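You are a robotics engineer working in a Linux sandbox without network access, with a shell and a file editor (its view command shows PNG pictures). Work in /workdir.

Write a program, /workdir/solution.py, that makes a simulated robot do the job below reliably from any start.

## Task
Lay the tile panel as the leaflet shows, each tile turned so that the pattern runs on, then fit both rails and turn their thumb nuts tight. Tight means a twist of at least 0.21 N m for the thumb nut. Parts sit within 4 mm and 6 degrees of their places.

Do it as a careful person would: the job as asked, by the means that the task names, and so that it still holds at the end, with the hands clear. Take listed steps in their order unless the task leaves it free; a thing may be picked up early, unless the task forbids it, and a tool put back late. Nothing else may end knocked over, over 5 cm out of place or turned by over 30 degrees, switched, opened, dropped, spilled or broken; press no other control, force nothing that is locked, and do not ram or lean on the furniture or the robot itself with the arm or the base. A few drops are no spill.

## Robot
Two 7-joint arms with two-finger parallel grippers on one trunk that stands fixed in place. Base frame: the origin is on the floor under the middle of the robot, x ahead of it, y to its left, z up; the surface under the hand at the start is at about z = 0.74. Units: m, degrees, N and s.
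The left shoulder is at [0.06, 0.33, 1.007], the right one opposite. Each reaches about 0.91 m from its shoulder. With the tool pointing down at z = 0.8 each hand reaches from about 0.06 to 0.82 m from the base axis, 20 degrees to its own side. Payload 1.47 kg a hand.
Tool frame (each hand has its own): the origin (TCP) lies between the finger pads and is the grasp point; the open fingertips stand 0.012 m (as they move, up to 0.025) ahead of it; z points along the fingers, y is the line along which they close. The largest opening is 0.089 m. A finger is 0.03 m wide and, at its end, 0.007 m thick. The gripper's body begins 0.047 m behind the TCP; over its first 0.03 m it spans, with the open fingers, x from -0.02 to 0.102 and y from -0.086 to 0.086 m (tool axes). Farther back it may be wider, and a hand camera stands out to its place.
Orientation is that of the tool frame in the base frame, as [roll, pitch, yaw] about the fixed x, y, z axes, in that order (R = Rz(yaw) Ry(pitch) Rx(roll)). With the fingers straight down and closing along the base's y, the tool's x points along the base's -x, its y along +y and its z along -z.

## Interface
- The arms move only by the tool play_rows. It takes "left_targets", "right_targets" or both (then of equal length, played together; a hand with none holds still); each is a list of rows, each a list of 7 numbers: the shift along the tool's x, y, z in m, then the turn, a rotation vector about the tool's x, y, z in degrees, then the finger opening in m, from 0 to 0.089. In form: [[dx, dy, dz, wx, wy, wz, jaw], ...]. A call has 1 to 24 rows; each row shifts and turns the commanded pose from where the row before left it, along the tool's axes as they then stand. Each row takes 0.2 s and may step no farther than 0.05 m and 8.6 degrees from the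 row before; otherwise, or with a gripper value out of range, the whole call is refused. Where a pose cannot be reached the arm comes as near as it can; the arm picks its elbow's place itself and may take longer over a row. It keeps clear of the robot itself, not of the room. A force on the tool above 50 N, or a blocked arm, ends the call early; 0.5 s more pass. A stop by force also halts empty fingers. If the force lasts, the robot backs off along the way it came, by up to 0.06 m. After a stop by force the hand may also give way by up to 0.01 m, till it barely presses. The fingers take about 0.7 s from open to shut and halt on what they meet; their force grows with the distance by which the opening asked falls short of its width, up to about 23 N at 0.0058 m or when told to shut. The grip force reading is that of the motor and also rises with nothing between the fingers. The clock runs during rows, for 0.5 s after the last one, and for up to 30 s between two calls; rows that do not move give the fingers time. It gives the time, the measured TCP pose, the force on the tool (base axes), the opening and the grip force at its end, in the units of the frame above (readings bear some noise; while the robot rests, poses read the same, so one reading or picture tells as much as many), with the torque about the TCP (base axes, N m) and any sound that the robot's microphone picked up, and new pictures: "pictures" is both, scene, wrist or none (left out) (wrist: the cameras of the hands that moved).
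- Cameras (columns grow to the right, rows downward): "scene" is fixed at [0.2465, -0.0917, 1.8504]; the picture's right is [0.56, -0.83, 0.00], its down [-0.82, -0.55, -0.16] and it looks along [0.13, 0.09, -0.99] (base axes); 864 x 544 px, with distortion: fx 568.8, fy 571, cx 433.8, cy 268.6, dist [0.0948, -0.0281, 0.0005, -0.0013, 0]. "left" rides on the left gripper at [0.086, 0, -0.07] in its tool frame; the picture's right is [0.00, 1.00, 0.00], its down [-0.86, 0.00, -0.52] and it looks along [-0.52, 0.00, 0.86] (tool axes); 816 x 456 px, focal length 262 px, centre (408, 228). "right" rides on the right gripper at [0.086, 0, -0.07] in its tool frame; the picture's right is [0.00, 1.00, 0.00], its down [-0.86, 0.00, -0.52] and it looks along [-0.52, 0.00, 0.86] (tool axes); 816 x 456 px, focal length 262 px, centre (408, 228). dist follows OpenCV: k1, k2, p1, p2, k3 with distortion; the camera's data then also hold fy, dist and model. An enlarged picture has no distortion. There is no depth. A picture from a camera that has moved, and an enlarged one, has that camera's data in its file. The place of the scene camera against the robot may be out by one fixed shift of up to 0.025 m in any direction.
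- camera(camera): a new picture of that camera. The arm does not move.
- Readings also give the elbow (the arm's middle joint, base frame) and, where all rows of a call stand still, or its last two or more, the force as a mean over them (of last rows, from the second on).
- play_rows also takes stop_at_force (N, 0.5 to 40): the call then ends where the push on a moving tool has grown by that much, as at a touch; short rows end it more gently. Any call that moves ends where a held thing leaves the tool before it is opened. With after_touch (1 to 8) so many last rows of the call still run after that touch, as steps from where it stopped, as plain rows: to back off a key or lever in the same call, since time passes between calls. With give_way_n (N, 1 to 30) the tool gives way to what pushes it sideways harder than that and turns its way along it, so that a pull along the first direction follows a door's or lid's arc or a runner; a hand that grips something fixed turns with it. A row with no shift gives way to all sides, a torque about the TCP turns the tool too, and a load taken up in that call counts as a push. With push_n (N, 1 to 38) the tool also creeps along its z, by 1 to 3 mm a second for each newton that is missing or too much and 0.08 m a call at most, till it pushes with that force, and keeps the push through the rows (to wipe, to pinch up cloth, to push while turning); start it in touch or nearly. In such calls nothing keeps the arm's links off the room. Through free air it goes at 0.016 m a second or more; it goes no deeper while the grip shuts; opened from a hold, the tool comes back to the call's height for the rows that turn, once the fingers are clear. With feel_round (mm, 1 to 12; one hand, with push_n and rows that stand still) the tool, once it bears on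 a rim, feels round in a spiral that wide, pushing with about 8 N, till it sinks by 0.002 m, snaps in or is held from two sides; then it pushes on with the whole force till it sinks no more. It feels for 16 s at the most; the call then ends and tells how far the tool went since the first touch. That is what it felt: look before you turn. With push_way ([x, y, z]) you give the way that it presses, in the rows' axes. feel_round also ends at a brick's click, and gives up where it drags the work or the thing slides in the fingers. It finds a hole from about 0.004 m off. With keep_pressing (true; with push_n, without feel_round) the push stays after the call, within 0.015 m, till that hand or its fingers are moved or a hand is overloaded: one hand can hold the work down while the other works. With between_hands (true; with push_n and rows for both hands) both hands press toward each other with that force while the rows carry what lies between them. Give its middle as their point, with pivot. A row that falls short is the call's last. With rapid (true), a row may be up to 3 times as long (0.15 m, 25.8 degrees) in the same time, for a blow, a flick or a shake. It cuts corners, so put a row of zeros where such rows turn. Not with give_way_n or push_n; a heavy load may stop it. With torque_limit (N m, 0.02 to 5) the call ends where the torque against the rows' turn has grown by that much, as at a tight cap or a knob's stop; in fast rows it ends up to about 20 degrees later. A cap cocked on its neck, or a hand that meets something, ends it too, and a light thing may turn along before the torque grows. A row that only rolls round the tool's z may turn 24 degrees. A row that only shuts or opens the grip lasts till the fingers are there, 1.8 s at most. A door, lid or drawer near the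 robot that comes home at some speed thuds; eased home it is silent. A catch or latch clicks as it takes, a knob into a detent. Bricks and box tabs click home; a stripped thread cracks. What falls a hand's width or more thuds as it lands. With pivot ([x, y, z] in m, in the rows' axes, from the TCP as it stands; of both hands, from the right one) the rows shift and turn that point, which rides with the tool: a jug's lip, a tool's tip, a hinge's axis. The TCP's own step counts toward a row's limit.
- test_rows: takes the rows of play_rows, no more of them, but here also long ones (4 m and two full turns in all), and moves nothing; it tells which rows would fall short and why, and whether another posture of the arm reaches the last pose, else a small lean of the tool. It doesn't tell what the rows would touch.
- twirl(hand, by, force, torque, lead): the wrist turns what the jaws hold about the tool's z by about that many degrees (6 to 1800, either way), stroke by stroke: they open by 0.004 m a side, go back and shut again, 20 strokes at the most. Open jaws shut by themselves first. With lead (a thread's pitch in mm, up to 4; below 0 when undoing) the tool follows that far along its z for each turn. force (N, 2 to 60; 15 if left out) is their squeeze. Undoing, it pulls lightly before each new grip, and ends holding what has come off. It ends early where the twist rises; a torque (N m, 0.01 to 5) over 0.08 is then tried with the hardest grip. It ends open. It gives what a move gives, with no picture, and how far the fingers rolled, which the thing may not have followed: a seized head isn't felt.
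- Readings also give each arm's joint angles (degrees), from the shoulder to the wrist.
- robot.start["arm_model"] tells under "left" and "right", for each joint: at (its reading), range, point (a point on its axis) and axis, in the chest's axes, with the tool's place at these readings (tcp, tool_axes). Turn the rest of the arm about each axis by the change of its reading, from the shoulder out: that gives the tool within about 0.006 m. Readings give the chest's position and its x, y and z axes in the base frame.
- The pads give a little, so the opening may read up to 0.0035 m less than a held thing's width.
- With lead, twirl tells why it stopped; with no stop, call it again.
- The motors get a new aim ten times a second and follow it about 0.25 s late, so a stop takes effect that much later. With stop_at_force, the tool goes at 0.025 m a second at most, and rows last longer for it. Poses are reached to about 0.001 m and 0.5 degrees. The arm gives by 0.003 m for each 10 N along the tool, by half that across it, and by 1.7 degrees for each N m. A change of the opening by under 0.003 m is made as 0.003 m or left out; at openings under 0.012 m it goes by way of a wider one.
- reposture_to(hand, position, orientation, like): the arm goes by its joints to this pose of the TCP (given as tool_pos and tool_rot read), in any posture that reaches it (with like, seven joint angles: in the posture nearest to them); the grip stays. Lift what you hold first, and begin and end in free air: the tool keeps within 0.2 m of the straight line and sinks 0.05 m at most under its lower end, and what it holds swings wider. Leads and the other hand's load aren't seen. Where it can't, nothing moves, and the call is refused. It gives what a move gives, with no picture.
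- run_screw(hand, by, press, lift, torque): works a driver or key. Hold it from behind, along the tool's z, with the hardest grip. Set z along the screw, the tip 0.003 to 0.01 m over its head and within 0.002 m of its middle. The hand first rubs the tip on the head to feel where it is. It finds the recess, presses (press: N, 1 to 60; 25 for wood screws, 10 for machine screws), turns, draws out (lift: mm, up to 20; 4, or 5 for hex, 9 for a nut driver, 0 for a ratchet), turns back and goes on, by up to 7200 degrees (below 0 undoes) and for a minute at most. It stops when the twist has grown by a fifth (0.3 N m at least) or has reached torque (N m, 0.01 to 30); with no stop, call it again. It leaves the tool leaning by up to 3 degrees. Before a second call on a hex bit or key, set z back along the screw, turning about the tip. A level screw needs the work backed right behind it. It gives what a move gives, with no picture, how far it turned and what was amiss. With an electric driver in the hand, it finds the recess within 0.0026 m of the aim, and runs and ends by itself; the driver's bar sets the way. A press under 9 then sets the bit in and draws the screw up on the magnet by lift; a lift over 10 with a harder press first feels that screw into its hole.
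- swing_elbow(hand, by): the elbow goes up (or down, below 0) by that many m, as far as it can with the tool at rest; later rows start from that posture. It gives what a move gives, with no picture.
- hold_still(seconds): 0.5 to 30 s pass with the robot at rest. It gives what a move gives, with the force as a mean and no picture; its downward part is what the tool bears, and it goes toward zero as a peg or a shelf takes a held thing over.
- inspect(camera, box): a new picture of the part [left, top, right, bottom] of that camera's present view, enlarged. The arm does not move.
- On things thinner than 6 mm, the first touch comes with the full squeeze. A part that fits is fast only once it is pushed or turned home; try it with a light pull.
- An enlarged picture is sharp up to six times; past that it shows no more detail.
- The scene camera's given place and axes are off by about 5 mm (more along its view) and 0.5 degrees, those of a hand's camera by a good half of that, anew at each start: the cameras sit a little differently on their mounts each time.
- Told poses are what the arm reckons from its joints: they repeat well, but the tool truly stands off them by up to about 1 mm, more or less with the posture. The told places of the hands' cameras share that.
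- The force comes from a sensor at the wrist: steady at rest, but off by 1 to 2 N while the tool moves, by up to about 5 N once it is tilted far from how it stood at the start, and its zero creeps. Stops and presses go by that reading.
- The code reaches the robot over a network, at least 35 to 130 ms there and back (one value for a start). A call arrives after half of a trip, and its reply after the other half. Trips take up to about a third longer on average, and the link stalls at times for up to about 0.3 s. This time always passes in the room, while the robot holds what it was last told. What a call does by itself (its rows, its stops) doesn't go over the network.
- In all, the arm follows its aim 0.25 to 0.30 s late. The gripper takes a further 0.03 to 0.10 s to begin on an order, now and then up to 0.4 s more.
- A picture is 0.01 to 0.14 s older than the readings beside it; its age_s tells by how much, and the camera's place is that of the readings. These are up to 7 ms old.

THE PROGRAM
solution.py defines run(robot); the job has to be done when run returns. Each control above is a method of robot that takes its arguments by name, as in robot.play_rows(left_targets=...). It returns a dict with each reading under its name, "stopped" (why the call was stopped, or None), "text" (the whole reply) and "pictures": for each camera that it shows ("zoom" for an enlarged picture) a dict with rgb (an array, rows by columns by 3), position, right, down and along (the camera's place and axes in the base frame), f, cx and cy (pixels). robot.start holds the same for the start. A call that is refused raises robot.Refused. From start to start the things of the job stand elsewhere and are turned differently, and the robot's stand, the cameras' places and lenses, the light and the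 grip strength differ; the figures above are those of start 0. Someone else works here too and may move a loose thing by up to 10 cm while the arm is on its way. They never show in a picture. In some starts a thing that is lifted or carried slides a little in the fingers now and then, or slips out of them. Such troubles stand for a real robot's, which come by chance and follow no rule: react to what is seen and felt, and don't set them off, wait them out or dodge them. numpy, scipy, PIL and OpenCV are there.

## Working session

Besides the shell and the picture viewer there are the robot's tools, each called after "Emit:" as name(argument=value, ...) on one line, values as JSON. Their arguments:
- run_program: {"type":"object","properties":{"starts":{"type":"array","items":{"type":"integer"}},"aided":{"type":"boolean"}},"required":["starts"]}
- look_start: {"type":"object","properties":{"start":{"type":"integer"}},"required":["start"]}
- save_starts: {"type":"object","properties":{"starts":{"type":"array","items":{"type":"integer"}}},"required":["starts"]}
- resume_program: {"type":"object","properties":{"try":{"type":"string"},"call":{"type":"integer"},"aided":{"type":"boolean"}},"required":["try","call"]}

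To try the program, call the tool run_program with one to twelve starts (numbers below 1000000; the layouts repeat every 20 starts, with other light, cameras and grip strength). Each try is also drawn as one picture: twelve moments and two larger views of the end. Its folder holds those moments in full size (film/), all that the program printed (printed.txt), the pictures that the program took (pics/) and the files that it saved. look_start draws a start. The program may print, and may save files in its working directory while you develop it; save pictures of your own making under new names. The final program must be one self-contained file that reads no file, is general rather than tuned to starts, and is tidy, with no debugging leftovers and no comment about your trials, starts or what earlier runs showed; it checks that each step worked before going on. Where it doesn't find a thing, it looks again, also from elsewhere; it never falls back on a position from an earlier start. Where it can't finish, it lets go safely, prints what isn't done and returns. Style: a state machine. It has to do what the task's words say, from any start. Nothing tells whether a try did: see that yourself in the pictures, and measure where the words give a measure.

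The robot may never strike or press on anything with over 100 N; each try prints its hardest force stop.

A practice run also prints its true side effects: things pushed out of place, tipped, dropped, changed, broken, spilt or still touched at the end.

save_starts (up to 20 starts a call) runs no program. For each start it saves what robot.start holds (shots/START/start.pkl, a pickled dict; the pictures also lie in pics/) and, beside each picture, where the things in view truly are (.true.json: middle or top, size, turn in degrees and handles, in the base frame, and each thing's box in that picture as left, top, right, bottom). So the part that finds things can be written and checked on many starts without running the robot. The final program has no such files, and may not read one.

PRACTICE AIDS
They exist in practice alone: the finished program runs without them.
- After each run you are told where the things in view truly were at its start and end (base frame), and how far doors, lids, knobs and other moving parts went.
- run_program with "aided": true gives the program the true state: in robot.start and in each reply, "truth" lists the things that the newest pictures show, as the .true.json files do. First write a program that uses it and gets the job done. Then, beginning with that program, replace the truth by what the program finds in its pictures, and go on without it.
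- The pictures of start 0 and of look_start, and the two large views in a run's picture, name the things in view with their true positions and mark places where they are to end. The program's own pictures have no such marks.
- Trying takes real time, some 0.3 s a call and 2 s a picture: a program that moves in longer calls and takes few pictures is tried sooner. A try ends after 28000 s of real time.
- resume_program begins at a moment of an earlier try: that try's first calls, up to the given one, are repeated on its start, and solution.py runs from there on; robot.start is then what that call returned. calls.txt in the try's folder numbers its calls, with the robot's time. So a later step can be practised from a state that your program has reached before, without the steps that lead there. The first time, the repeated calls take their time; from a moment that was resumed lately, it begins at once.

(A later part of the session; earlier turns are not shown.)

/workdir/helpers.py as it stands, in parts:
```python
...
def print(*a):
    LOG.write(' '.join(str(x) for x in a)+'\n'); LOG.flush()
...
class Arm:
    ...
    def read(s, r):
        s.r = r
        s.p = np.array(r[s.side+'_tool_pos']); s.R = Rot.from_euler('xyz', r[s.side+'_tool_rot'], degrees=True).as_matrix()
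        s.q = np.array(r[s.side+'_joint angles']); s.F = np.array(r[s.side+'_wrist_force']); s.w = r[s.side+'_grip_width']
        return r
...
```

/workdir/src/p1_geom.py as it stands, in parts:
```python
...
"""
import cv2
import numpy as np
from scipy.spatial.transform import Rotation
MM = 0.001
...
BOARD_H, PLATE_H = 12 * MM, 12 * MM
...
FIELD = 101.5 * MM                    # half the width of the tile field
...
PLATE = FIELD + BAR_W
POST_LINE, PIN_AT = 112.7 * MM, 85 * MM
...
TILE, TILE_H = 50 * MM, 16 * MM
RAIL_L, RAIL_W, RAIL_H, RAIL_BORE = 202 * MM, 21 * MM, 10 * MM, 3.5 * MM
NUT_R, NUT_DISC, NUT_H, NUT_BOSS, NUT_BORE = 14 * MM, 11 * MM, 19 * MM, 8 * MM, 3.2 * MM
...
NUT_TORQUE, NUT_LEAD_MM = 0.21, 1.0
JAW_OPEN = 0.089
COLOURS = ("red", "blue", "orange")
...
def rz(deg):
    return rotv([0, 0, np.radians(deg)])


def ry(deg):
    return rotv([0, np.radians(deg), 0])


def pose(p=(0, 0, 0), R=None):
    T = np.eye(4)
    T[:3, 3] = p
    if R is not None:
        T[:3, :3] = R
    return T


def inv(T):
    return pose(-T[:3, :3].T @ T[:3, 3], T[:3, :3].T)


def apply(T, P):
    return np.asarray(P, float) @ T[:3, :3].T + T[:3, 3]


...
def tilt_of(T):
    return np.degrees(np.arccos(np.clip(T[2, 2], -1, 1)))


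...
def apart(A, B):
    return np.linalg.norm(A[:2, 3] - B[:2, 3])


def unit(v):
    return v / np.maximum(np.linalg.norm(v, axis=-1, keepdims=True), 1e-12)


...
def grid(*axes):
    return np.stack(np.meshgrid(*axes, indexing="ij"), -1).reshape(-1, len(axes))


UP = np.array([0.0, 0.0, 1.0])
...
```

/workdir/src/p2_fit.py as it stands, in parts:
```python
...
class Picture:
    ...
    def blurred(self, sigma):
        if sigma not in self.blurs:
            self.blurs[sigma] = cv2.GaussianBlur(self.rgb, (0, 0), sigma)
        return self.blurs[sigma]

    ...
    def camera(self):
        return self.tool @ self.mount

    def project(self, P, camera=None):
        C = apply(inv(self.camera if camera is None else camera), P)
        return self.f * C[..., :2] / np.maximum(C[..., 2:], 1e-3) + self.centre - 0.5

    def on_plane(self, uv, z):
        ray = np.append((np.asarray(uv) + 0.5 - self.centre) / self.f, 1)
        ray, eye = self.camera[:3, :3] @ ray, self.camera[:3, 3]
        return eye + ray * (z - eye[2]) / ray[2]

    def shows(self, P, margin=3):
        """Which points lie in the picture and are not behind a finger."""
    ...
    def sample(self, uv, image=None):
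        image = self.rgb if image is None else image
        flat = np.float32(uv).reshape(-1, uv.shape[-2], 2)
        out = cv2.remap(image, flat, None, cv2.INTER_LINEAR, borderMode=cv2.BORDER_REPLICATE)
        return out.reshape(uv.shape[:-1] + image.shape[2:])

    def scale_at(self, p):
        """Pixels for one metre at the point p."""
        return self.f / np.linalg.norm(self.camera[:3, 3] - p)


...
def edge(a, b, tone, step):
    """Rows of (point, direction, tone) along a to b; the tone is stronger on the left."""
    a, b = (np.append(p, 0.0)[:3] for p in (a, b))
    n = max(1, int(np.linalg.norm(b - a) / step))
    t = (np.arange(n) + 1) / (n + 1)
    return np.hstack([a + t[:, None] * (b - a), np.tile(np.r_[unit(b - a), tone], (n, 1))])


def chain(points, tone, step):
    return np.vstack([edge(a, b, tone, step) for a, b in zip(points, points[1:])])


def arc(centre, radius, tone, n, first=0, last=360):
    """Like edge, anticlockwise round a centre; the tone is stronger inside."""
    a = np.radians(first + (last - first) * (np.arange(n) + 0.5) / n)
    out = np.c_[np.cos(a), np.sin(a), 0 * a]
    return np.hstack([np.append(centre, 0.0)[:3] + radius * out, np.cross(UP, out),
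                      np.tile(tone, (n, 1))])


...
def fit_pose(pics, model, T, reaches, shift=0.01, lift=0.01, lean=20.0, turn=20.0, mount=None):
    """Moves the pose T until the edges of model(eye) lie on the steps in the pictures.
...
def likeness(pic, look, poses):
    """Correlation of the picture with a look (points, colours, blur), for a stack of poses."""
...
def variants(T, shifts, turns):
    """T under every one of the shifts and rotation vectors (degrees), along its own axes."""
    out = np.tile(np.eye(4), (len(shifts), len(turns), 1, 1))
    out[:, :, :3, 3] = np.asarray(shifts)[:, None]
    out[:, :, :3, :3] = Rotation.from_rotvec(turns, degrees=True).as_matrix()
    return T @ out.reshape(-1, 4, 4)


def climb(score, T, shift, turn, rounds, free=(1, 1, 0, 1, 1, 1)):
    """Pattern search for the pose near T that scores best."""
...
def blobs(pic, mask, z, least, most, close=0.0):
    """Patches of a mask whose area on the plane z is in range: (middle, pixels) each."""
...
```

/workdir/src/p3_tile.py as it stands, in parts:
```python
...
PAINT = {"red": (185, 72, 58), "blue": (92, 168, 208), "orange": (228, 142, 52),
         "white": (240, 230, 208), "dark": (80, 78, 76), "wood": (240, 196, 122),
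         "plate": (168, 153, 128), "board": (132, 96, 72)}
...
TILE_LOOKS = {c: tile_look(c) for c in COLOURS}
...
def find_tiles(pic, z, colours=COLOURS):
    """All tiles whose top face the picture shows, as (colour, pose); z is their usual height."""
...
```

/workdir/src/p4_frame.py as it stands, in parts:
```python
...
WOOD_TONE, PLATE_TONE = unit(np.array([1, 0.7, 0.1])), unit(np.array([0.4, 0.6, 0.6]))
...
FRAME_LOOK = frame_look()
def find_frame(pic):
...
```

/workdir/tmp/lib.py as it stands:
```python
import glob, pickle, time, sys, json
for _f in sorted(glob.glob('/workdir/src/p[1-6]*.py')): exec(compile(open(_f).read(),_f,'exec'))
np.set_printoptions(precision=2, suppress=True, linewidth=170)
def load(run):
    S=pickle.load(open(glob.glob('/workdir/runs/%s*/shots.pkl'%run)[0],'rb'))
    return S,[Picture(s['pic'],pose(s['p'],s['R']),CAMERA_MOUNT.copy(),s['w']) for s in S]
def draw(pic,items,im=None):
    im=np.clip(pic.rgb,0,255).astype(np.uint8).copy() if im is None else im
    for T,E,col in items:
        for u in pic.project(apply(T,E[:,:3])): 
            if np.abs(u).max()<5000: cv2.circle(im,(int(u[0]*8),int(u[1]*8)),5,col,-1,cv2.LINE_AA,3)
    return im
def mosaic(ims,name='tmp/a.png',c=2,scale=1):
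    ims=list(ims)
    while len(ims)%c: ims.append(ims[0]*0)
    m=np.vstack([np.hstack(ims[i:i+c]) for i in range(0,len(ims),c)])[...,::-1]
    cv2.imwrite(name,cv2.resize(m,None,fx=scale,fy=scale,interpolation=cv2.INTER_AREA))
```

View /workdir/tmp/a.png

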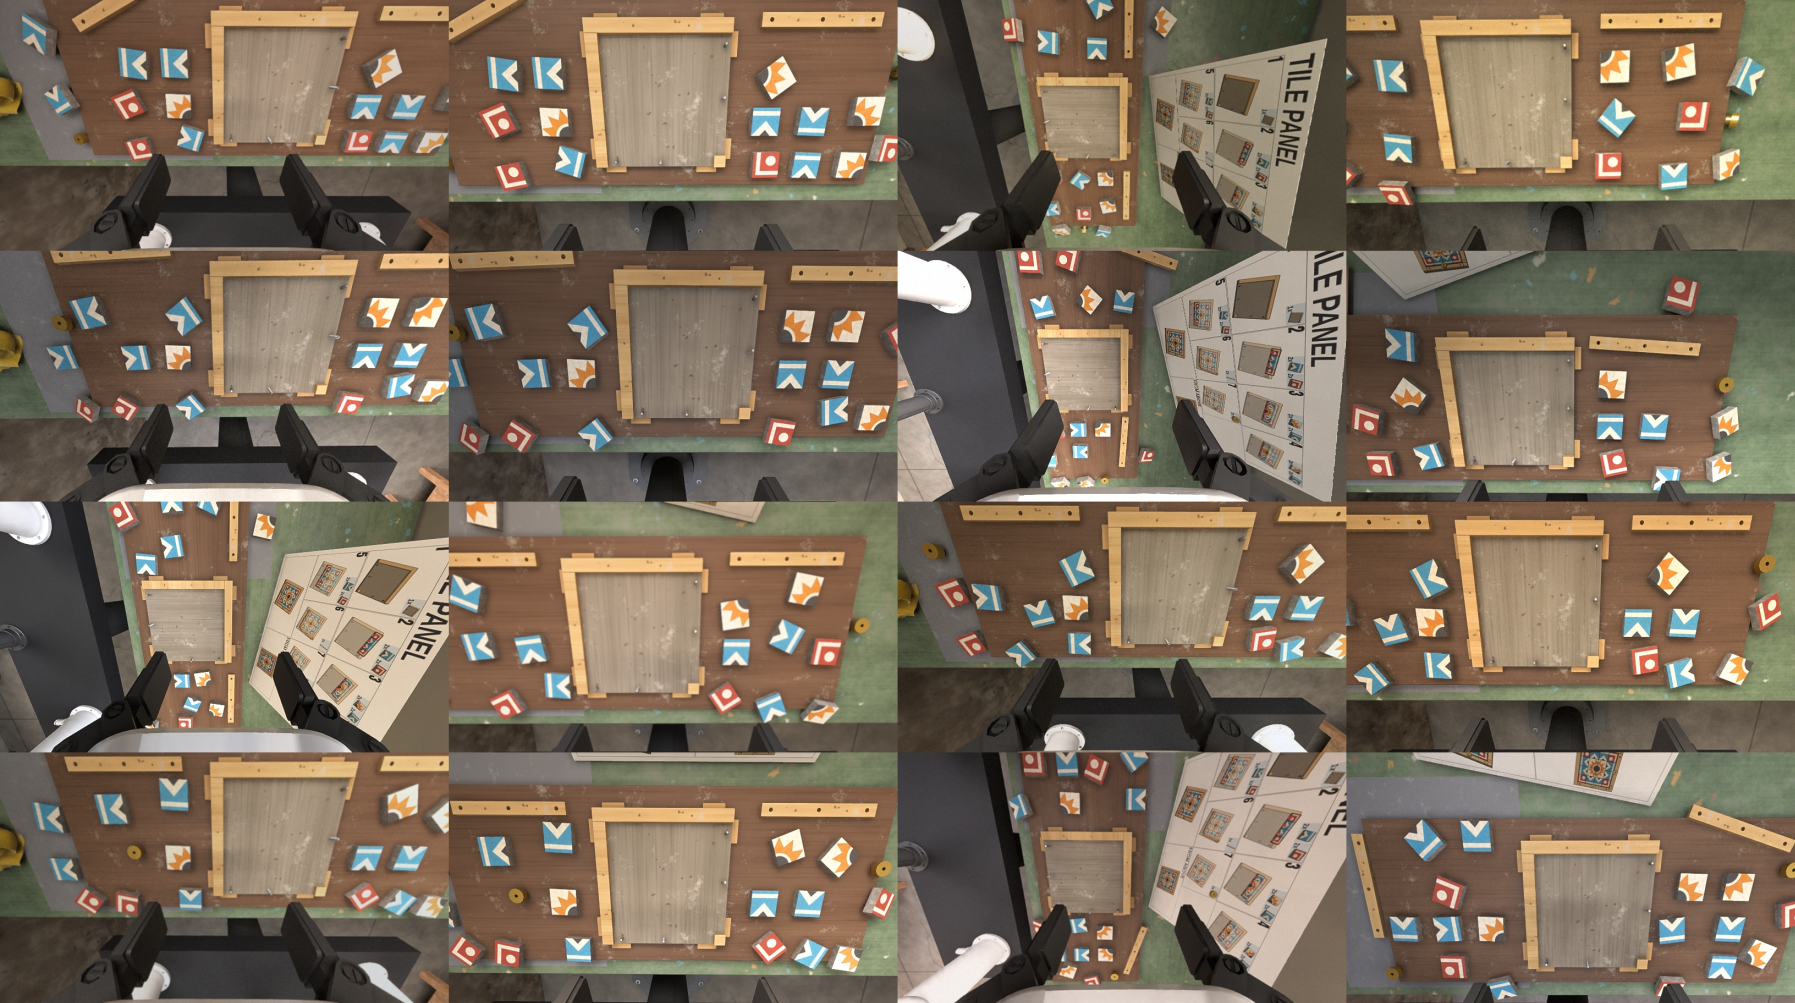

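```bash
cd /workdir && ls runs/008_start1/pics | head -30; cat > tmp/t6.py <<'E'
exec(open('/workdir/tmp/lib.py').read())
S,P=load('008_start1')
ims=[s['pic']['rgb'] for s in S if s['tag'] in('leaflet','survey')]
print([(i,s['tag']) for i,s in enumerate(S)])
sc=cv2.imread(glob.glob('runs/008_start1/pics/*scene.png')[-1])[...,::-1]
ims.append(sc[:456,:816])
mosaic(ims,'tmp/a.png',2,1)
E
python tmp/t6.py
```

```text
000_left.json
000_left.png
000_right.json
000_right.png
000_scene.json
000_scene.png
004_scene.json
004_scene.png
007_zoom.json
007_zoom.png
011_zoom.json
011_zoom.png
015_zoom.json
015_zoom.png
019_zoom.json
019_zoom.png
022_left.json
022_left.png
026_zoom.json
026_zoom.png
030_zoom.json
030_zoom.png
033_zoom.json
033_zoom.png
037_zoom.json
037_zoom.png
040_zoom.json
040_zoom.png
045_zoom.json
045_zoom.png
[(0, 'find'), (1, 'calib'), (2, 'calib'), (3, 'calib'), (4, 'leaflet'), (5, 'survey'), (6, 'nut'), (7, 'nut'), (8, 'nut'), (9, 'nut'), (10, 'find'), (11, 'calib'), (12, 'calib'), (13, 'calib'), (14, 'survey'), (15, 'nut'), (16, 'nut')]
```

View /workdir/tmp/a.png

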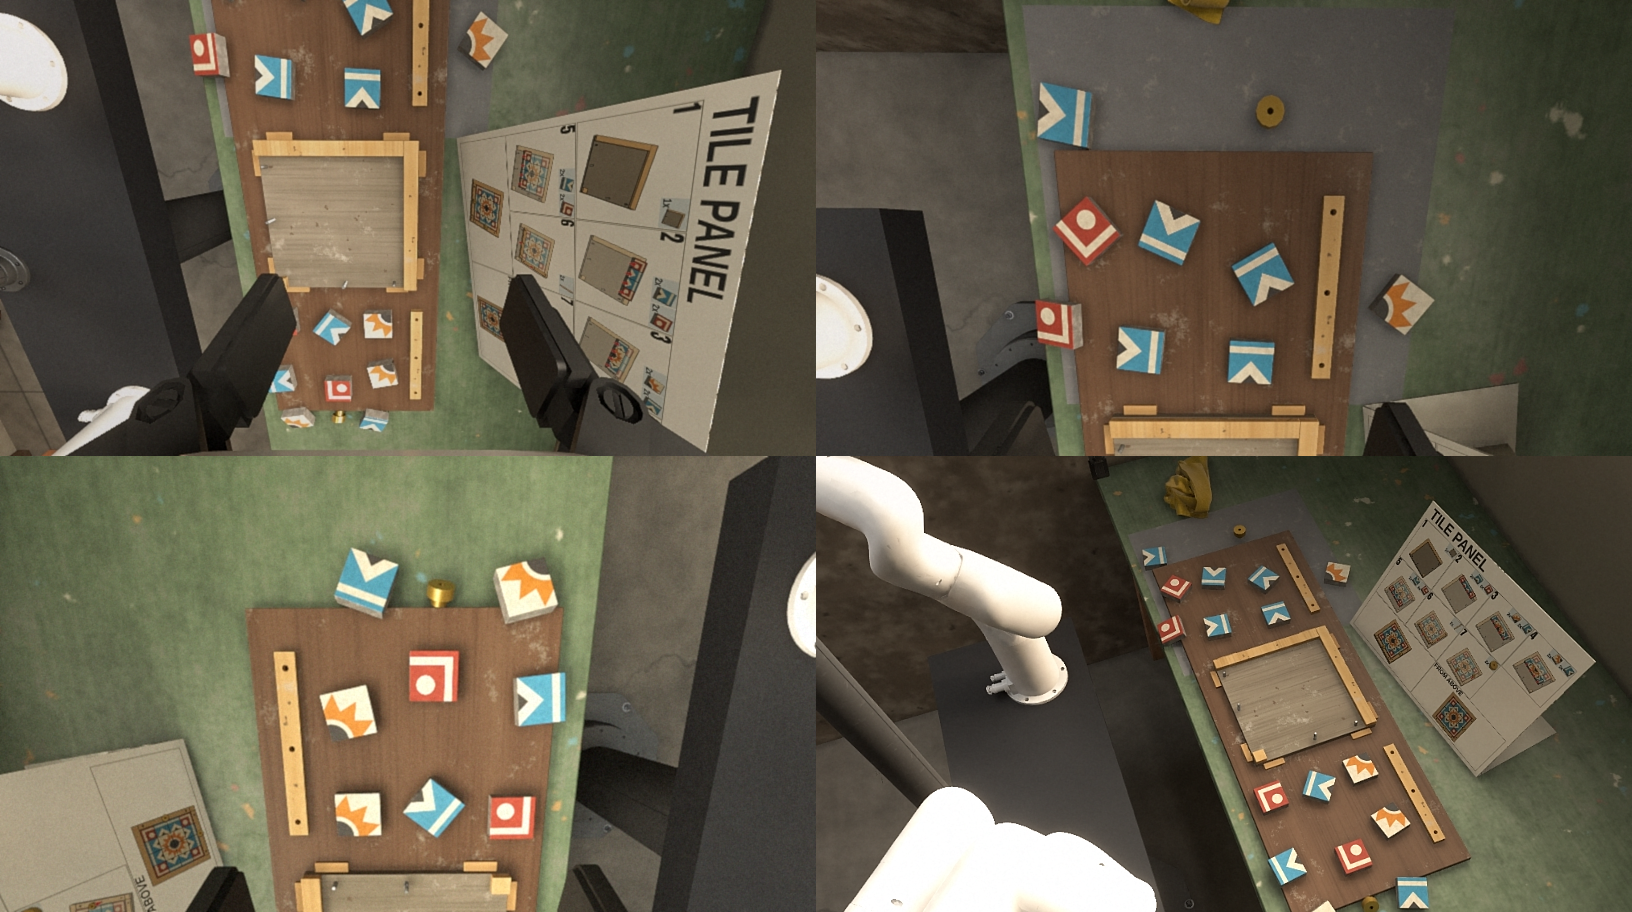

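```bash
cd /workdir && cat > tmp/t6.py <<'E'
exec(open('/workdir/tmp/lib.py').read())
np.set_printoptions(precision=3)
S,P=load('008_start1')
p=P[4]
a=p.on_plane((458,138),.74); b=p.on_plane((479,356),.74)
print(a,b,np.linalg.norm(a-b))
print(P[5].on_plane((547,405),.74),P[5].on_plane((702,383),.74),P[14].on_plane((186,284),.74))
u=unit(a-b); n=np.cross(u,UP)
for z in np.arange(.9,1.15,.02):
    c=p.on_plane((781,70),z); d=p.on_plane((706,452),z); print(round(z,2),np.linalg.norm(c-d),(c-a)@n,(d-b)@n,(c-a)@u,(d-b)@u)
print(p.camera[:3,3], p.tool[:3,3], find_frame(P[0])[:3,3])
E
python tmp/t6.py; sed -n 1,200p runs/008_start1/printed.txt | head -20; cat runs/008_start1/log.txt | head -30
```

```text
[0.713 0.233 0.74 ] [ 0.777 -0.19   0.74 ] 0.42772619793988537
[0.711 0.23  0.74 ] [0.903 0.26  0.74 ] [ 0.784 -0.178  0.74 ]
0.9 0.5103089115955624 0.28765386069557425 0.2891234799092299 0.009813181620438292 -0.07276741588062907
0.92 0.47494090862677724 0.26192955083301284 0.26329731508092036 0.008096355207389477 -0.03911638598931658
0.94 0.43957290565799195 0.23620524097045162 0.23747115025261087 0.006379528794340633 -0.005465356098004035
0.96 0.40420490268920684 0.21048093110789018 0.21164498542430135 0.004662702381291818 0.02818567379330846
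0.98 0.36883689972042155 0.18475662124532888 0.18581882059599183 0.0029458759682429846 0.061836703684621006
1.0 0.3334688967516366 0.1590323113827677 0.1599926557676825 0.0012290495551941928 0.0954877335759333
1.02 0.2981008937828513 0.13330800152020636 0.134166490939373 -0.00048777685785463676 0.12913876346724584
1.04 0.2627328908140661 0.10758369165764506 0.10834032611106348 -0.0022046032709034697 0.16278979335855837
1.06 0.2273648878452809 0.08185938179508374 0.08251416128275395 -0.003921429683952301 0.1964408232498709
1.08 0.19199688487649563 0.056135071932522436 0.056687996454444445 -0.005638256097001132 0.23009185314118344
1.1 0.1566288819077104 0.030410762069961118 0.03086183162613492 -0.007355082510049963 0.26374288303249593
1.12 0.12126087893892519 0.004686452207399803 0.005035666797825517 -0.009071908923098795 0.29739391292380846
1.14 0.08589287597013993 -0.021037857655161512 -0.020790498030483995 -0.010788735336147626 0.331044942815121
[0.633 0.206 1.189] [0.632 0.142 1.098] [0.532 0.105 0.769]
left go [-43. -30.  -0. 131.   0.  79. -43.] 0.0000 t 4.7 [0.3  0.55 1.05] err mm [ 0.4  0.1 -0.6] deg [ 0.2  0.1 -0. ] [-41.7 -30.1  -0.5 131.3  -0.5  78.8 -42.1] [ 0.  -0.2  0.4] 0.0887 None
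right go [-43. -30.   0. 131.   0.  79. -43.] 0.0000 t 7.7 [ 0.3  -0.55  1.05] err mm [-0.2 -0.7 -0.5] deg [ 0.1 -0.2  0. ] [-43.6 -30.1   0.7 131.3   0.5  78.8 -43.1] [0.1 0.  0.2] 0.0887 None
left go [ 40. -18.   0. 120. -11.  67.  43.] 0.0000 t 10.5 [0.4177 0.08   1.089 ] err mm [-0.1 -0.5  0.1] deg [-0.  -0.1 -0.1] [ 38.2 -18.4   1.5 119.7 -10.6  66.6  42.8] [-0.5  0.1  0.1] 0.0887 None
left move t 11.5 [0.4176 0.0795 1.0891] err mm [ 0.1  0.5 -0.1] deg [-0.1  0.   0.1] [ 38.2 -18.5   1.5 119.7 -10.5  66.6  42.7] [-0.5  0.1  0.1] 0.0887 None
frame [[ 1.      0.0031  0.      0.5322]
 [-0.0031  1.      0.      0.1049]
 [ 0.      0.      1.      0.7686]
 [ 0.      0.      0.      1.    ]]
left go [ 32.  16.   0.  93. -10.  77. 125.] 0.0000 t 14.2 [0.5323 0.087  0.9815] err mm [ 0.4  0.4 -0.1] deg [-0.2  0.2  0. ] [ 31.2  16.3   0.3  93.3 -10.3  77.  124.5] [0.5 0.2 0.2] 0.0887 None
left move t 15.3 [0.5327 0.0874 0.9814] err mm [-0.2  0.1  0.5] deg [-0.  -0.1 -0. ] [ 31.2  16.2   0.3  93.3 -10.3  77.  124.4] [0.7 0.4 0.2] 0.0887 None
left go [ 12.   2.  -0. 113.  13.  63. -83.] 0.0000 t 20.3 [0.5323 0.1828 0.9815] err mm [-0.4  0.4 -0.1] deg [0.2 0.  0.2] [ 10.6   2.1   2.  113.3  12.8  62.6 -83. ] [-0.4  0.1 -0.1] 0.0887 None
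left move t 21.4 [0.5319 0.1832 0.9814] err mm [ 0.  -0.3  0. ] deg [0.1 0.  0. ] [ 10.6   2.1   2.  113.3  12.8  62.6 -82.9] [-0.4  0.1 -0.1] 0.0887 None
left go [ 18. -14.   0. 132.  -5.  50.  21.] 0.0000 t 24.4 [0.4846 0.2049 0.9815] err mm [0.2 0.1 0.5] deg [0.1 0.2 0. ] [ 17.1 -13.6   0.9 132.   -4.6  50.4  20.6] [0.2 0.  0.4] 0.0887 None
left move t 25.4 [0.4848 0.205  0.982 ] err mm [ 0.   0.3 -0.1] deg [0. 0. 0.] [ 17.  -13.6   0.9 132.1  -4.6  50.4  20.5] [0.1 0.1 0.4] 0.0887 None
left go [ 25.  42.  -0.  35. -15. 109. 110.] 0.0000 t 28.3 [0.6325 0.1422 1.0976] err mm [-0.  -0.1  0.6] deg [-0.2  0.1  0. ] [ 26.1  42.8  -4.1  33.6 -12.4 109.6 109.3] [1.1 0.1 0.7] 0.0887 None
left move t 29.3 [0.6325 0.1421 1.0982] err mm [-0.1  0.2 -0.4] deg [ 0.   0.1 -0.1] [ 26.   42.8  -4.1  33.6 -12.4 109.7 109.3] [ 1.1 -0.1  0.6] 0.0887 None
left go [  2.  -1.   0.  98. -16.  84.  93.] 0.0000 t 32.3 [0.5333 0.3825 1.0976] err mm [ 0.7 -0.9 -0. ] deg [-0.1 -0.1  0.1] [  4.6  -0.7  -2.9  97.7 -16.1  83.7  93.6] [ 1.  -0.3  1. ] 0.0887 None
left move t 34.1 [0.534  0.3816 1.0976] err mm [-0.9  0.4  0.1] deg [0. 0. 0.] [  4.6  -1.   -2.9  97.9 -16.1  83.7  93.6] [ 1.1 -0.3  1.1] 0.0887 None
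nuts [array([0.5139, 0.6455, 0.76  ]), array([0.5794, 0.5588, 0.76  ])]
left go [-34.  29.  -0. 103.   0.  48. -34.] 0.0000 t 37.9 [0.5352 0.6455 0.8219] err mm [ 0.3  0.3 -0.4] deg [-0.1  0.  -0.1] [-34.7  28.9   1.2 102.7  -0.7  48.5 -33.3] [ 0.2 -0.2  0.2] 0.0887 None
left move t 38.9 [0.5355 0.6458 0.8215] err mm [-0.1  0.   0.3] deg [-0.   0.   0.1] [-34.7  28.9   1.2 102.7  -0.7  48.5 -33.2] [ 0.1 -0.2  0. ] 0.0887 None
left go [-37.  28.   0. 104.   0.  48.  53.] 0.0000 t 41.6 [0.5139 0.6668 0.8219] err mm [ 0.2  0.3 -0.7] deg [-0.1 -0.1  0.1] [-35.2  28.   -1.6 104.3   1.3  47.8  52.7] [ 0.  -0.2  0.3] 0.0887 None
left move t 42.7 [0.5141 0.6671 0.8212] err mm [0.1 0.  0.2] deg [ 0.  -0.  -0.1] [-35.2  28.   -1.6 104.2   1.2  47.8  52.6] [ 0.  -0.2  0.3] 0.0887 None
left go [-23.  32.  -0.  98.   0.  50. -23.] 0.0000 t 45.1 [0.6007 0.5588 0.8219] err mm [-0.3  0.1 -0.8] deg [ 0.2 -0.  -0.3] [-22.5  31.7  -0.4  98.3   0.   50.  -23.1] [-0.4  0.   0.5] 0.0887 None
left move t 46.2 [0.6004 0.5589 0.8211] err mm [ 0.  -0.1  0.3] deg [-0.   0.   0.2] [-22.6  31.6  -0.4  98.4   0.   49.9 -23. ] [-0.3 -0.1  0.4] 0.0887 None
left go [-26.  30.   0. 101.   0.  49.  64.] 0.0000 t 48.9 [0.5794 0.5801 0.8219] err mm [0.2 0.3 0.3] deg [0.1 0.  0.2] [-26.2  29.8   0.5 101.2  -0.5  49.   64.8] [-0.1 -0.2  0.3] 0.0887 None
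left move t 49.9 [0.5796 0.5804 0.8222] err mm [-0.2 -0.1 -0.3] deg [-0.   0.1 -0.1] [-26.2  29.8   0.5 101.2  -0.5  49.   64.7] [ 0.1 -0.3  0.4] 0.0887 None
left go [-43. -30.  -0. 131.   0.  79. -43.] 0.0000 t 53.0 [0.3  0.55 1.05] err mm [-0.2  0.   0.4] deg [-0.2 -0.1 -0.1] [-43.  -30.1   0.2 131.1   0.3  79.  -43. ] [0.3 0.1 0.7] 0.0887 None
right go [ 46. -10.   0. 112. -12.  68.  50.] 0.0000 t 55.6 [ 0.4177 -0.02    1.089 ] err mm [-0.5  0.8  0.5] deg [ 0.   0.1 -0.1] [ 43.5 -10.3   2.4 111.6 -11.8  67.9  49.5] [-0.7  0.   0.1] 0.0887 None
right move t 56.7 [ 0.4172 -0.0192  1.0895] err mm [ 0.5 -0.9 -0.7] deg [0.1 0.1 0. ] [ 43.4 -10.4   2.3 111.8 -11.7  67.8  49.3] [-0.2 -0.2 -0.1] 0.0887 None
```

```bash
cd /workdir && cat > tmp/t7.py <<'E'
exec(open('/workdir/tmp/lib.py').read())
runs=['009_start0','008_start1']+['009_start%d'%i for i in range(2,8)]
def ch(c): return '%.2f/%.2f/%3d'%(c[0]/c[1],c[2]/c[1],c[1])
for r in runs:
    S,P=load(r)
    for side in('left','right'):
        idx=[i for i,s in enumerate(S) if s['side']==side]
        p=P[idx[0]]; F=find_frame(p)
        pts,col,_=FRAME_LOOK
        seen=p.sample(p.project(apply(F,pts)))
        out={k:np.median(seen[(col==PAINT[k]).all(1)&((k!='wood')|(pts[:,:2].max(1)>FIELD))],0) for k in('plate','wood','board')}
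        sv=P[[i for i in idx if S[i]['tag']=='survey'][0]]
        tl=find_tiles(sv,.768)
        acc={}
        for c,T in tl:
            pts,col,_=TILE_LOOKS[c]; seen=sv.sample(sv.project(apply(T,pts)))
            for k in(c,'white'): acc.setdefault(k,[]).extend(seen[np.abs(col-PAINT[k]).max(1)<3])
        out.update({k:np.median(acc[k],0) for k in('white','red','blue','orange')})
        n=[i for i in idx if S[i]['tag']=='nut'][-1]; im=P[n].rgb[178:278,358:458].reshape(-1,3); out['brass']=np.median(im,0)
        print(r[-1],side[0],len(tl),' '.join(k[:2]+' '+ch(v) for k,v in out.items()))
E
python tmp/t7.py
```

```text
0 l 8 pl 1.14/0.86/158 wo 1.30/0.65/185 bo 1.39/0.77/ 98 wh 1.09/0.88/197 re 2.32/0.80/ 70 bl 0.57/1.16/125 or 1.61/0.43/130 br 1.33/0.44/122
0 r 8 pl 1.12/0.86/155 wo 1.25/0.66/186 bo 1.34/0.80/ 99 wh 1.01/0.93/250 re 2.22/0.80/ 94 bl 0.59/1.16/184 or 1.51/0.48/165 br 1.30/0.44/117
1 l 8 pl 1.14/0.81/140 wo 1.30/0.61/161 bo 1.33/0.73/ 88 wh 1.10/0.83/185 re 2.38/0.73/ 65 bl 0.56/1.11/123 or 1.70/0.42/ 90 br 1.32/0.39/ 72
1 r 8 pl 1.12/0.80/157 wo 1.28/0.62/181 bo 1.30/0.72/103 wh 1.01/0.88/252 re 2.13/0.75/106 bl 0.60/1.07/188 or 1.53/0.45/163 br 1.27/0.39/ 94
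2 l 8 pl 1.11/0.88/129 wo 1.28/0.66/149 bo 1.32/0.82/ 82 wh 1.06/0.91/191 re 2.24/0.85/ 65 bl 0.58/1.22/123 or 1.59/0.52/127 br 1.29/0.47/ 93
2 r 8 pl 1.11/0.89/121 wo 1.27/0.67/139 bo 1.30/0.83/ 76 wh 1.07/0.91/215 re 2.12/0.86/ 83 bl 0.59/1.20/149 or 1.59/0.51/128 br 1.27/0.40/ 65
3 l 8 pl 1.12/0.87/146 wo 1.27/0.67/162 bo 1.33/0.80/ 90 wh 1.08/0.89/201 re 2.26/0.83/ 81 bl 0.56/1.22/126 or 1.66/0.46/125 br 1.25/0.48/109
3 r 8 pl 1.10/0.87/139 wo 1.24/0.67/157 bo 1.31/0.80/ 84 wh 1.01/0.91/251 re 2.10/0.84/ 86 bl 0.59/1.18/179 or 1.58/0.45/154 br 1.26/0.46/121
4 l 8 pl 1.11/0.88/156 wo 1.22/0.68/197 bo 1.33/0.78/106 wh 1.01/0.91/252 re 2.21/0.83/ 92 bl 0.57/1.20/175 or 1.57/0.50/158 br 1.29/0.44/128Traceback (most recent call last):
  File "/workdir/tmp/t7.py", line 19, in <module>
    n=[i for i in idx if S[i]['tag']=='nut'][-1]; im=P[n].rgb[178:278,358:458].reshape(-1,3); out['brass']=np.median(im,0)
      ~~~~~~~~~~~~~~~~~~~~~~~~~~~~~~~~~~~~~~^^^^
IndexError: list index out of range
```

```bash
cd /workdir && cat > src/p5_parts.py <<'E'


# ---------------------------------------------------------------- rails and the leaflet

def rail_edges():
    x, y, step = RAIL_L / 2, RAIL_W / 2, 3 * MM
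    return np.vstack([chain([(x, -y), (x, y), (-x, y), (-x, -y), (x, -y)], WOOD_TONE, step)]
                     + [arc((k * PIN_AT, 0), RAIL_BORE, -WOOD_TONE, 20) for k in (-1, 0, 1)])


def rail_look():
    along = np.linspace(-0.095, 0.095, 14)
    wood = grid(along, [-6 * MM, 6 * MM], [0])
    beside = np.vstack([grid(along, [-0.018, 0.018], [0]),
                        grid([-0.108, 0.108], [-6 * MM, 0, 6 * MM], [0])])
    colours = [PAINT["wood"]] * len(wood) + [PAINT["board"]] * len(beside)
    return np.vstack([wood, beside]), np.float32(colours), 2.5 * MM


RAIL_EDGES, RAIL_LOOK = rail_edges(), rail_look()


def fit_rail(pics, T, reaches=(6, 4, 2.5, 1.5, 1), **slack):
    """Refines a rail's pose; gives None unless its outline and its holes are seen."""
    T, agree, _ = fit_pose(pics, lambda eye: RAIL_EDGES, T, np.array(reaches) * MM, **slack)
    for pic in pics:
        holes = apply(T, grid([-PIN_AT, 0, PIN_AT], [0], [0]))
        holes = holes[pic.shows(holes)]
        if agree > 0.6 and len(holes) >= 2:
            bright = [pic.sample(pic.project(holes + k * 7 * MM * T[:3, 0])[None]).sum(-1)[0]
                      for k in (-1, 0, 1)]
            if np.sum(bright[1] < 0.85 * np.minimum(bright[0], bright[2])) >= 2:
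                return T
    return None


def find_rails(pic, z, frame):
    """The loose rails in a picture; z is the usual height of their top."""
    r, g, b = np.moveaxis(pic.blurred(1.5) + 4, -1, 0)
    wood = np.uint8((r > 1.03 * g) & (r < 1.42 * g) & (b > 0.52 * g) & (b < 0.76 * g))
    points = grid(*[np.arange(-0.4, 0.4, 6 * MM)] * 2, [0]) + [*pic.camera[:2, 3], z]
    points = points[pic.shows(points)]
    local = apply(inv(frame), points)[:, :2]
    points = points[(np.abs(local).max(1) > PLATE + 0.01) | (local.max(1) < FIELD - 4 * MM)]
    points = points[pic.sample(pic.project(points)[:, None], wood)[:, 0] > 0]
    if len(points) == 0:
        return []
    tries = variants(pose(), points[::1 + len(points) // 1200],
                     grid([0], [0], np.arange(0, 180, 5)))
    scores, found = likeness(pic, RAIL_LOOK, tries), []
    for _ in range(5):
        if scores.max() < 0.55:
            break
        T = tries[np.argmax(scores)]
        scores[np.linalg.norm(tries[:, :3, 3] - T[:3, 3], axis=1) < 0.04] = 0
        T, _ = climb(lambda Ts: likeness(pic, RAIL_LOOK, Ts), T, 4 * MM, 2, 2, (1, 1, 1, 0, 0, 1))
        T = fit_rail([pic], T, lean=8.0)
        if T is not None and abs(T[2, 3] - z) < 0.04 and all(apart(T, U) > 0.015 for U in found):
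            found.append(T)
    return found


def leaflet_look():
    """Points on the leaning card, from the middle of its foot, and points just outside it."""
    w, h = LEAFLET_HALF
    card = np.vstack([grid([0.012], np.linspace(-w + 0.012, w - 0.012, 14)),
                      grid(np.linspace(0.02, h, 8), [-w + 0.008, w - 0.008])])
    beside = np.vstack([grid([-0.012], np.linspace(-w, w, 14)),
                        grid(np.linspace(0.02, h, 8), [-w - 0.016, w + 0.016])])
    points = np.vstack([card, beside])
    colours = [PAINT["white"]] * len(card) + [PAINT["dark"]] * len(beside)
    return np.c_[points, np.maximum(points[:, 0], 0)], np.float32(colours), 6 * MM


LEAFLET_LOOK = leaflet_look()


def find_leaflet(pic, frame):
    foot = frame[:3, 3] - (BOARD_H + PLATE_H) * UP
    tries = variants(pose(foot), grid(np.arange(0.15, 0.45, 0.012), np.arange(-0.36, 0.36, 0.012),
                                      [0]), grid([0], [0], np.arange(-48, 49, 4)))
    T = tries[np.argmax(likeness(pic, LEAFLET_LOOK, tries))]
    T, match = climb(lambda Ts: likeness(pic, LEAFLET_LOOK, Ts), T, 6 * MM, 2, 2,
                     (1, 1, 0, 0, 0, 1))
    return T if match > 0.6 else None


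# ---------------------------------------------------------------- thumb nuts

NUT_MIDDLE = np.array([0, 0, -0.4 * NUT_H])
NUT_BODIES = ((NUT_R - 0.2 * MM, 0.0, -NUT_DISC), (NUT_BOSS, -NUT_DISC, -NUT_H))


def brass_view(pic):
    """A copy of a picture whose channels are likeness to brass and brightness."""
    r, g, b = np.moveaxis(pic.rgb + 3, -1, 0)
    bright = np.clip((g - 170) / 80, 0, 1)
    brass = (np.clip((0.66 + 0.08 * bright - b / g) / 0.2, 0, 1)
             * np.clip((r / g - 0.9) / 0.12, 0, 1) * np.clip((1.75 - r / g) / 0.2, 0, 1))
    view = copy.copy(pic)
    view.rgb, view.blurs = np.dstack([100 * brass, 40 * np.log(g), 0 * g]), {}
    return view


def nut_edges(eye):
    """The nut's outline as seen from eye, and the mouth of its bore."""
    parts, bearing = [], np.degrees(np.arctan2(eye[1], eye[0]))
    for (radius, top, bottom), other in zip(NUT_BODIES, NUT_BODIES[::-1]):
        half = np.degrees(np.arccos(min(1, radius / max(np.hypot(*eye[:2]), 1e-6))))
        own = []
        for z, out in ((top, 1), (bottom, -1)):
            faces = (eye[2] - z) * out > 0
            first, last = (half, 360 - half) if faces else (-half, half)
            rim = arc((0, 0, z), radius, (1, 0, 0), int((last - first) * radius / 0.09) + 1,
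                      bearing + first, bearing + last)
            rim[:, 3:6] *= np.sign(eye[2] - z)
            own.append(rim)
        for side in (-1, 1) if half > 0 else ():
            x, y = radius * rz(bearing + side * half)[:2, 0]
            own.append(edge(*[(x, y, bottom), (x, y, top)][::side], (1, 0, 0), 1.5 * MM))
        own = np.vstack(own)
        sight = own[:, None, :3] + (np.arange(-30, 31)[:, None] * MM
                                    * unit(own[:, None, :3] - eye))
        parts.append(own[~np.any((np.hypot(sight[..., 0], sight[..., 1]) < other[0] + 0.5 * MM)
                                 & (sight[..., 2] < other[1]) & (sight[..., 2] > other[2]), 1)])
    for z, out in ((0, 1), (-NUT_H, -1)):
        if unit(eye - z * UP)[2] * out > 0.3:
            parts.append(arc((0, 0, z), NUT_BORE, (0, -out, 0), 20))
    return np.vstack(parts)


def nut_candidates(pic, z, others):
    """Places of brass patches of a nut's size; others are the poses of known tiles."""
    mask = cv2.morphologyEx(np.uint8(brass_view(pic).rgb[..., 0] > 55), cv2.MORPH_OPEN,
                            np.ones((3, 3), np.uint8))
    for T in others:
        corners = apply(T, grid([-TILE / 2, TILE / 2], [-TILE / 2, TILE / 2], [0]))
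        cv2.fillConvexPoly(mask, cv2.convexHull(np.int32(pic.project(corners))), 0)
    for p, pixels in blobs(pic, mask, z, 2.2e-4, 1.4e-3, 5 * MM):
        spread = np.sqrt(np.linalg.eigvalsh(np.cov(pixels.T)))
        whole = pixels.min() > 1 and np.all(pixels.max(0) < pic.size - 2)
        if whole and spread[0] > 0.45 * spread[1]:
            yield p


def nut_outline(view, near):
    """The brass patch nearest to a point, as a mask at a quarter of the picture's size."""
    small = cv2.resize(view.rgb[..., 0], None, fx=0.25, fy=0.25, interpolation=cv2.INTER_AREA)
    contours, _ = cv2.findContours(cv2.morphologyEx(np.uint8(small > 50), cv2.MORPH_OPEN,
                                                    np.ones((3, 3), np.uint8)),
                                   cv2.RETR_EXTERNAL, cv2.CHAIN_APPROX_NONE)
    disc = np.pi * (NUT_R * view.scale_at(near) / 4) ** 2
    contours = [c for c in contours if 0.35 * disc < cv2.contourArea(c) < 1.8 * disc]
    if not contours:
        return None
    best = min(contours, key=lambda c: np.linalg.norm(4 * c.mean((0, 1)) - view.project(near)))
    return cv2.drawContours(np.zeros(small.shape, np.uint8), [best], 0, 1, -1)


def nut_overlap(views, masks, T):
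    """How well a nut at T covers the brass patches, from 0 to 1."""
    shares = []
    for view, mask in zip(views, masks):
        drawn = np.zeros_like(mask)
        for rims in NUT_RIMS:
            uv = np.int32(16 * (view.project(apply(T, rims)) - 1.5) / 4)
            cv2.fillConvexPoly(drawn, cv2.convexHull(uv), 1, shift=4)
        shares.append(cv2.countNonZero(drawn & mask) / max(1, cv2.countNonZero(drawn | mask)))
    return np.mean(shares)


NUT_RIMS = [np.vstack([arc((0, 0, z), radius, UP, 16)[:, :3] for z in ends])
            for radius, *ends in NUT_BODIES]


def fit_nut(views, T, reaches=(2.5, 1.5, 1, 0.8), **slack):
    T, agree, _ = fit_pose(views, nut_edges, T, np.array(reaches) * MM, turn=0.01, **slack)
    return T, agree


def find_nut(pics, near):
    """The pose of the nut near a point, however it lies, from views of different sides."""
    views = [brass_view(pic) for pic in pics]
    masks = [nut_outline(view, near) for view in views]
    if any(mask is None for mask in masks):
        return None
    across, sums = np.zeros((3, 3)), np.zeros(3)
    for view, mask in zip(views, masks):
        eye = view.camera[:3, 3]
        ray = unit(view.on_plane(4 * np.argwhere(mask).mean(0)[::-1] + 1.5, 0) - eye)
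        across += np.eye(3) - np.outer(ray, ray)
        sums += eye - ray * (ray @ eye)
    middle = np.linalg.solve(across, sums)
    results = []
    for tilt in (0, 30, 55, 90, 125, 180):
        tries = [pose(middle, rz(bearing) @ ry(tilt)) @ pose(-NUT_MIDDLE)
                 for bearing in np.arange(0, 360 if tilt % 180 else 1, 15)]
        T = max(tries, key=lambda T: nut_overlap(views, masks, T))
        T, agree = fit_nut(views, T, lean=15.0)
        results.append((agree + 2 * nut_overlap(views, masks, T), agree, T))
    score, agree, T = max(results, key=lambda result: result[0])
    return T if agree > 0.6 and score > 2.3 else None
E
python - <<'E'
import re
p='/workdir/src/p1_geom.py'; s=open(p).read()
s=s.replace("import cv2\n","import copy\n\nimport cv2\n",1)
s=s.replace('JAW_OPEN = 0.089','LEAFLET_HALF = (0.21, 0.21)           # half its width, and its height; it leans by 45 degrees\nJAW_OPEN = 0.089')
open(p,'w').write(s)
E
cat > tmp/t8.py <<'E'
exec(open('/workdir/tmp/lib.py').read())
runs=['009_start0','008_start1']+['009_start%d'%i for i in range(2,8)]
ims=[]
for r in runs:
    S,P=load(r)
    for side in('left','right'):
        idx=[i for i,s in enumerate(S) if s['side']==side]
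        p=P[idx[0]]; F=find_frame(p)
        pts,col,_=FRAME_LOOK
        c=np.median(p.sample(p.project(apply(F,pts[(col==PAINT['plate']).all(1)]))),0)
        gain=np.array([1.12,1,0.86])*c[1]/c
        for i in idx: P[i].rgb=P[i].rgb*np.float32(gain); P[i].blurs={}
        sv=P[[i for i in idx if S[i]['tag']=='survey'][0]]
        t0=time.time(); tl=find_tiles(sv,.768); t1=time.time()
        rl=find_rails(sv,.762,F); t2=time.time()
        nc=list(nut_candidates(sv,.762,[T for _,T in tl]))
        print(r[-1],side[0],len(tl),'%.1f %.1f'%(t1-t0,t2-t1),[(np.round(T[:3,3]*1e3).tolist(),round(tilt_of(T))) for T in rl],[np.round(q[:2]*1e3).tolist() for q in nc],end=' ')
        n=[i for i in idx if S[i]['tag']=='nut']
        for k in range(0,len(n),2):
            pics=[P[n[k]],P[n[k+1]]]
            near=pics[0].on_plane((408,228),.76); t0=time.time()
            T=find_nut(pics,near)
            print('|',None if T is None else (np.round(T[:3,3]*1e3).tolist(),round(tilt_of(T)),'%.1fs'%(time.time()-t0)),end='')
            if T is not None:
                for q in pics: ims.append(draw(q,[(T,nut_edges(apply(inv(T),q.camera[:3,3])),(255,0,0))])[78:378,258:558])
        print()
mosaic(ims,'tmp/a.png',8,0.7)
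E
python tmp/t8.py
```

```text
0 l 8 0.3 0.1 [([672.0, 270.0, 769.0], 9)] [[411.0, 431.0]] | None| ([411.0, 434.0, 763.0], 13, '0.1s')
0 r 8 0.2 0.1 [([656.0, -276.0, 768.0], 10)] [[577.0, -437.0]] | None
1 l 8 0.2 0.1 [([647.0, 378.0, 769.0], 10)] [[579.0, 558.0]] | None| None
1 r 8 0.2 0.1 [([654.0, -172.0, 768.0], 11)] [[495.0, -329.0]] | None
2 l 8 0.2 0.1 [([670.0, 239.0, 758.0], 9)] [[557.0, 358.0]] | None| None
2 r 8 0.2 0.1 [([657.0, -324.0, 767.0], 9)] [[708.0, -365.0]] | ([716.0, -366.0, 760.0], 57, '0.1s')
3 l 8 0.2 0.1 [([570.0, 407.0, 767.0], 1)] [[245.0, 519.0]] | None| None
3 r 8 0.2 0.1 [([535.0, -150.0, 765.0], 9), ([539.0, -68.0, 770.0], 9)] [[468.0, -306.0]] | None
4 l 8 0.2 0.1 [([600.0, 324.0, 757.0], 8)] [[441.0, 492.0]] | None| None
4 r 8 0.2 0.1 [([603.0, -224.0, 762.0], 10)] [[490.0, -385.0]] 
5 l 8 0.2 0.1 [([647.0, 319.0, 764.0], 10)] [[590.0, 502.0]] | None| None
5 r 8 0.2 0.1 [([652.0, -226.0, 760.0], 9)] [[587.0, -364.0]] | None
6 l 8 0.2 0.1 [([602.0, 277.0, 771.0], 9)] [[450.0, 285.0]] | None| None
6 r 7 0.2 0.1 [([602.0, -275.0, 760.0], 8)] [] 
7 l 8 0.2 0.1 [([466.0, 384.0, 746.0], 8)] [[291.0, 360.0]] | None| None
7 r 8 0.2 0.1 [([567.0, -320.0, 763.0], 9)] [[498.0, -421.0]] 
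```

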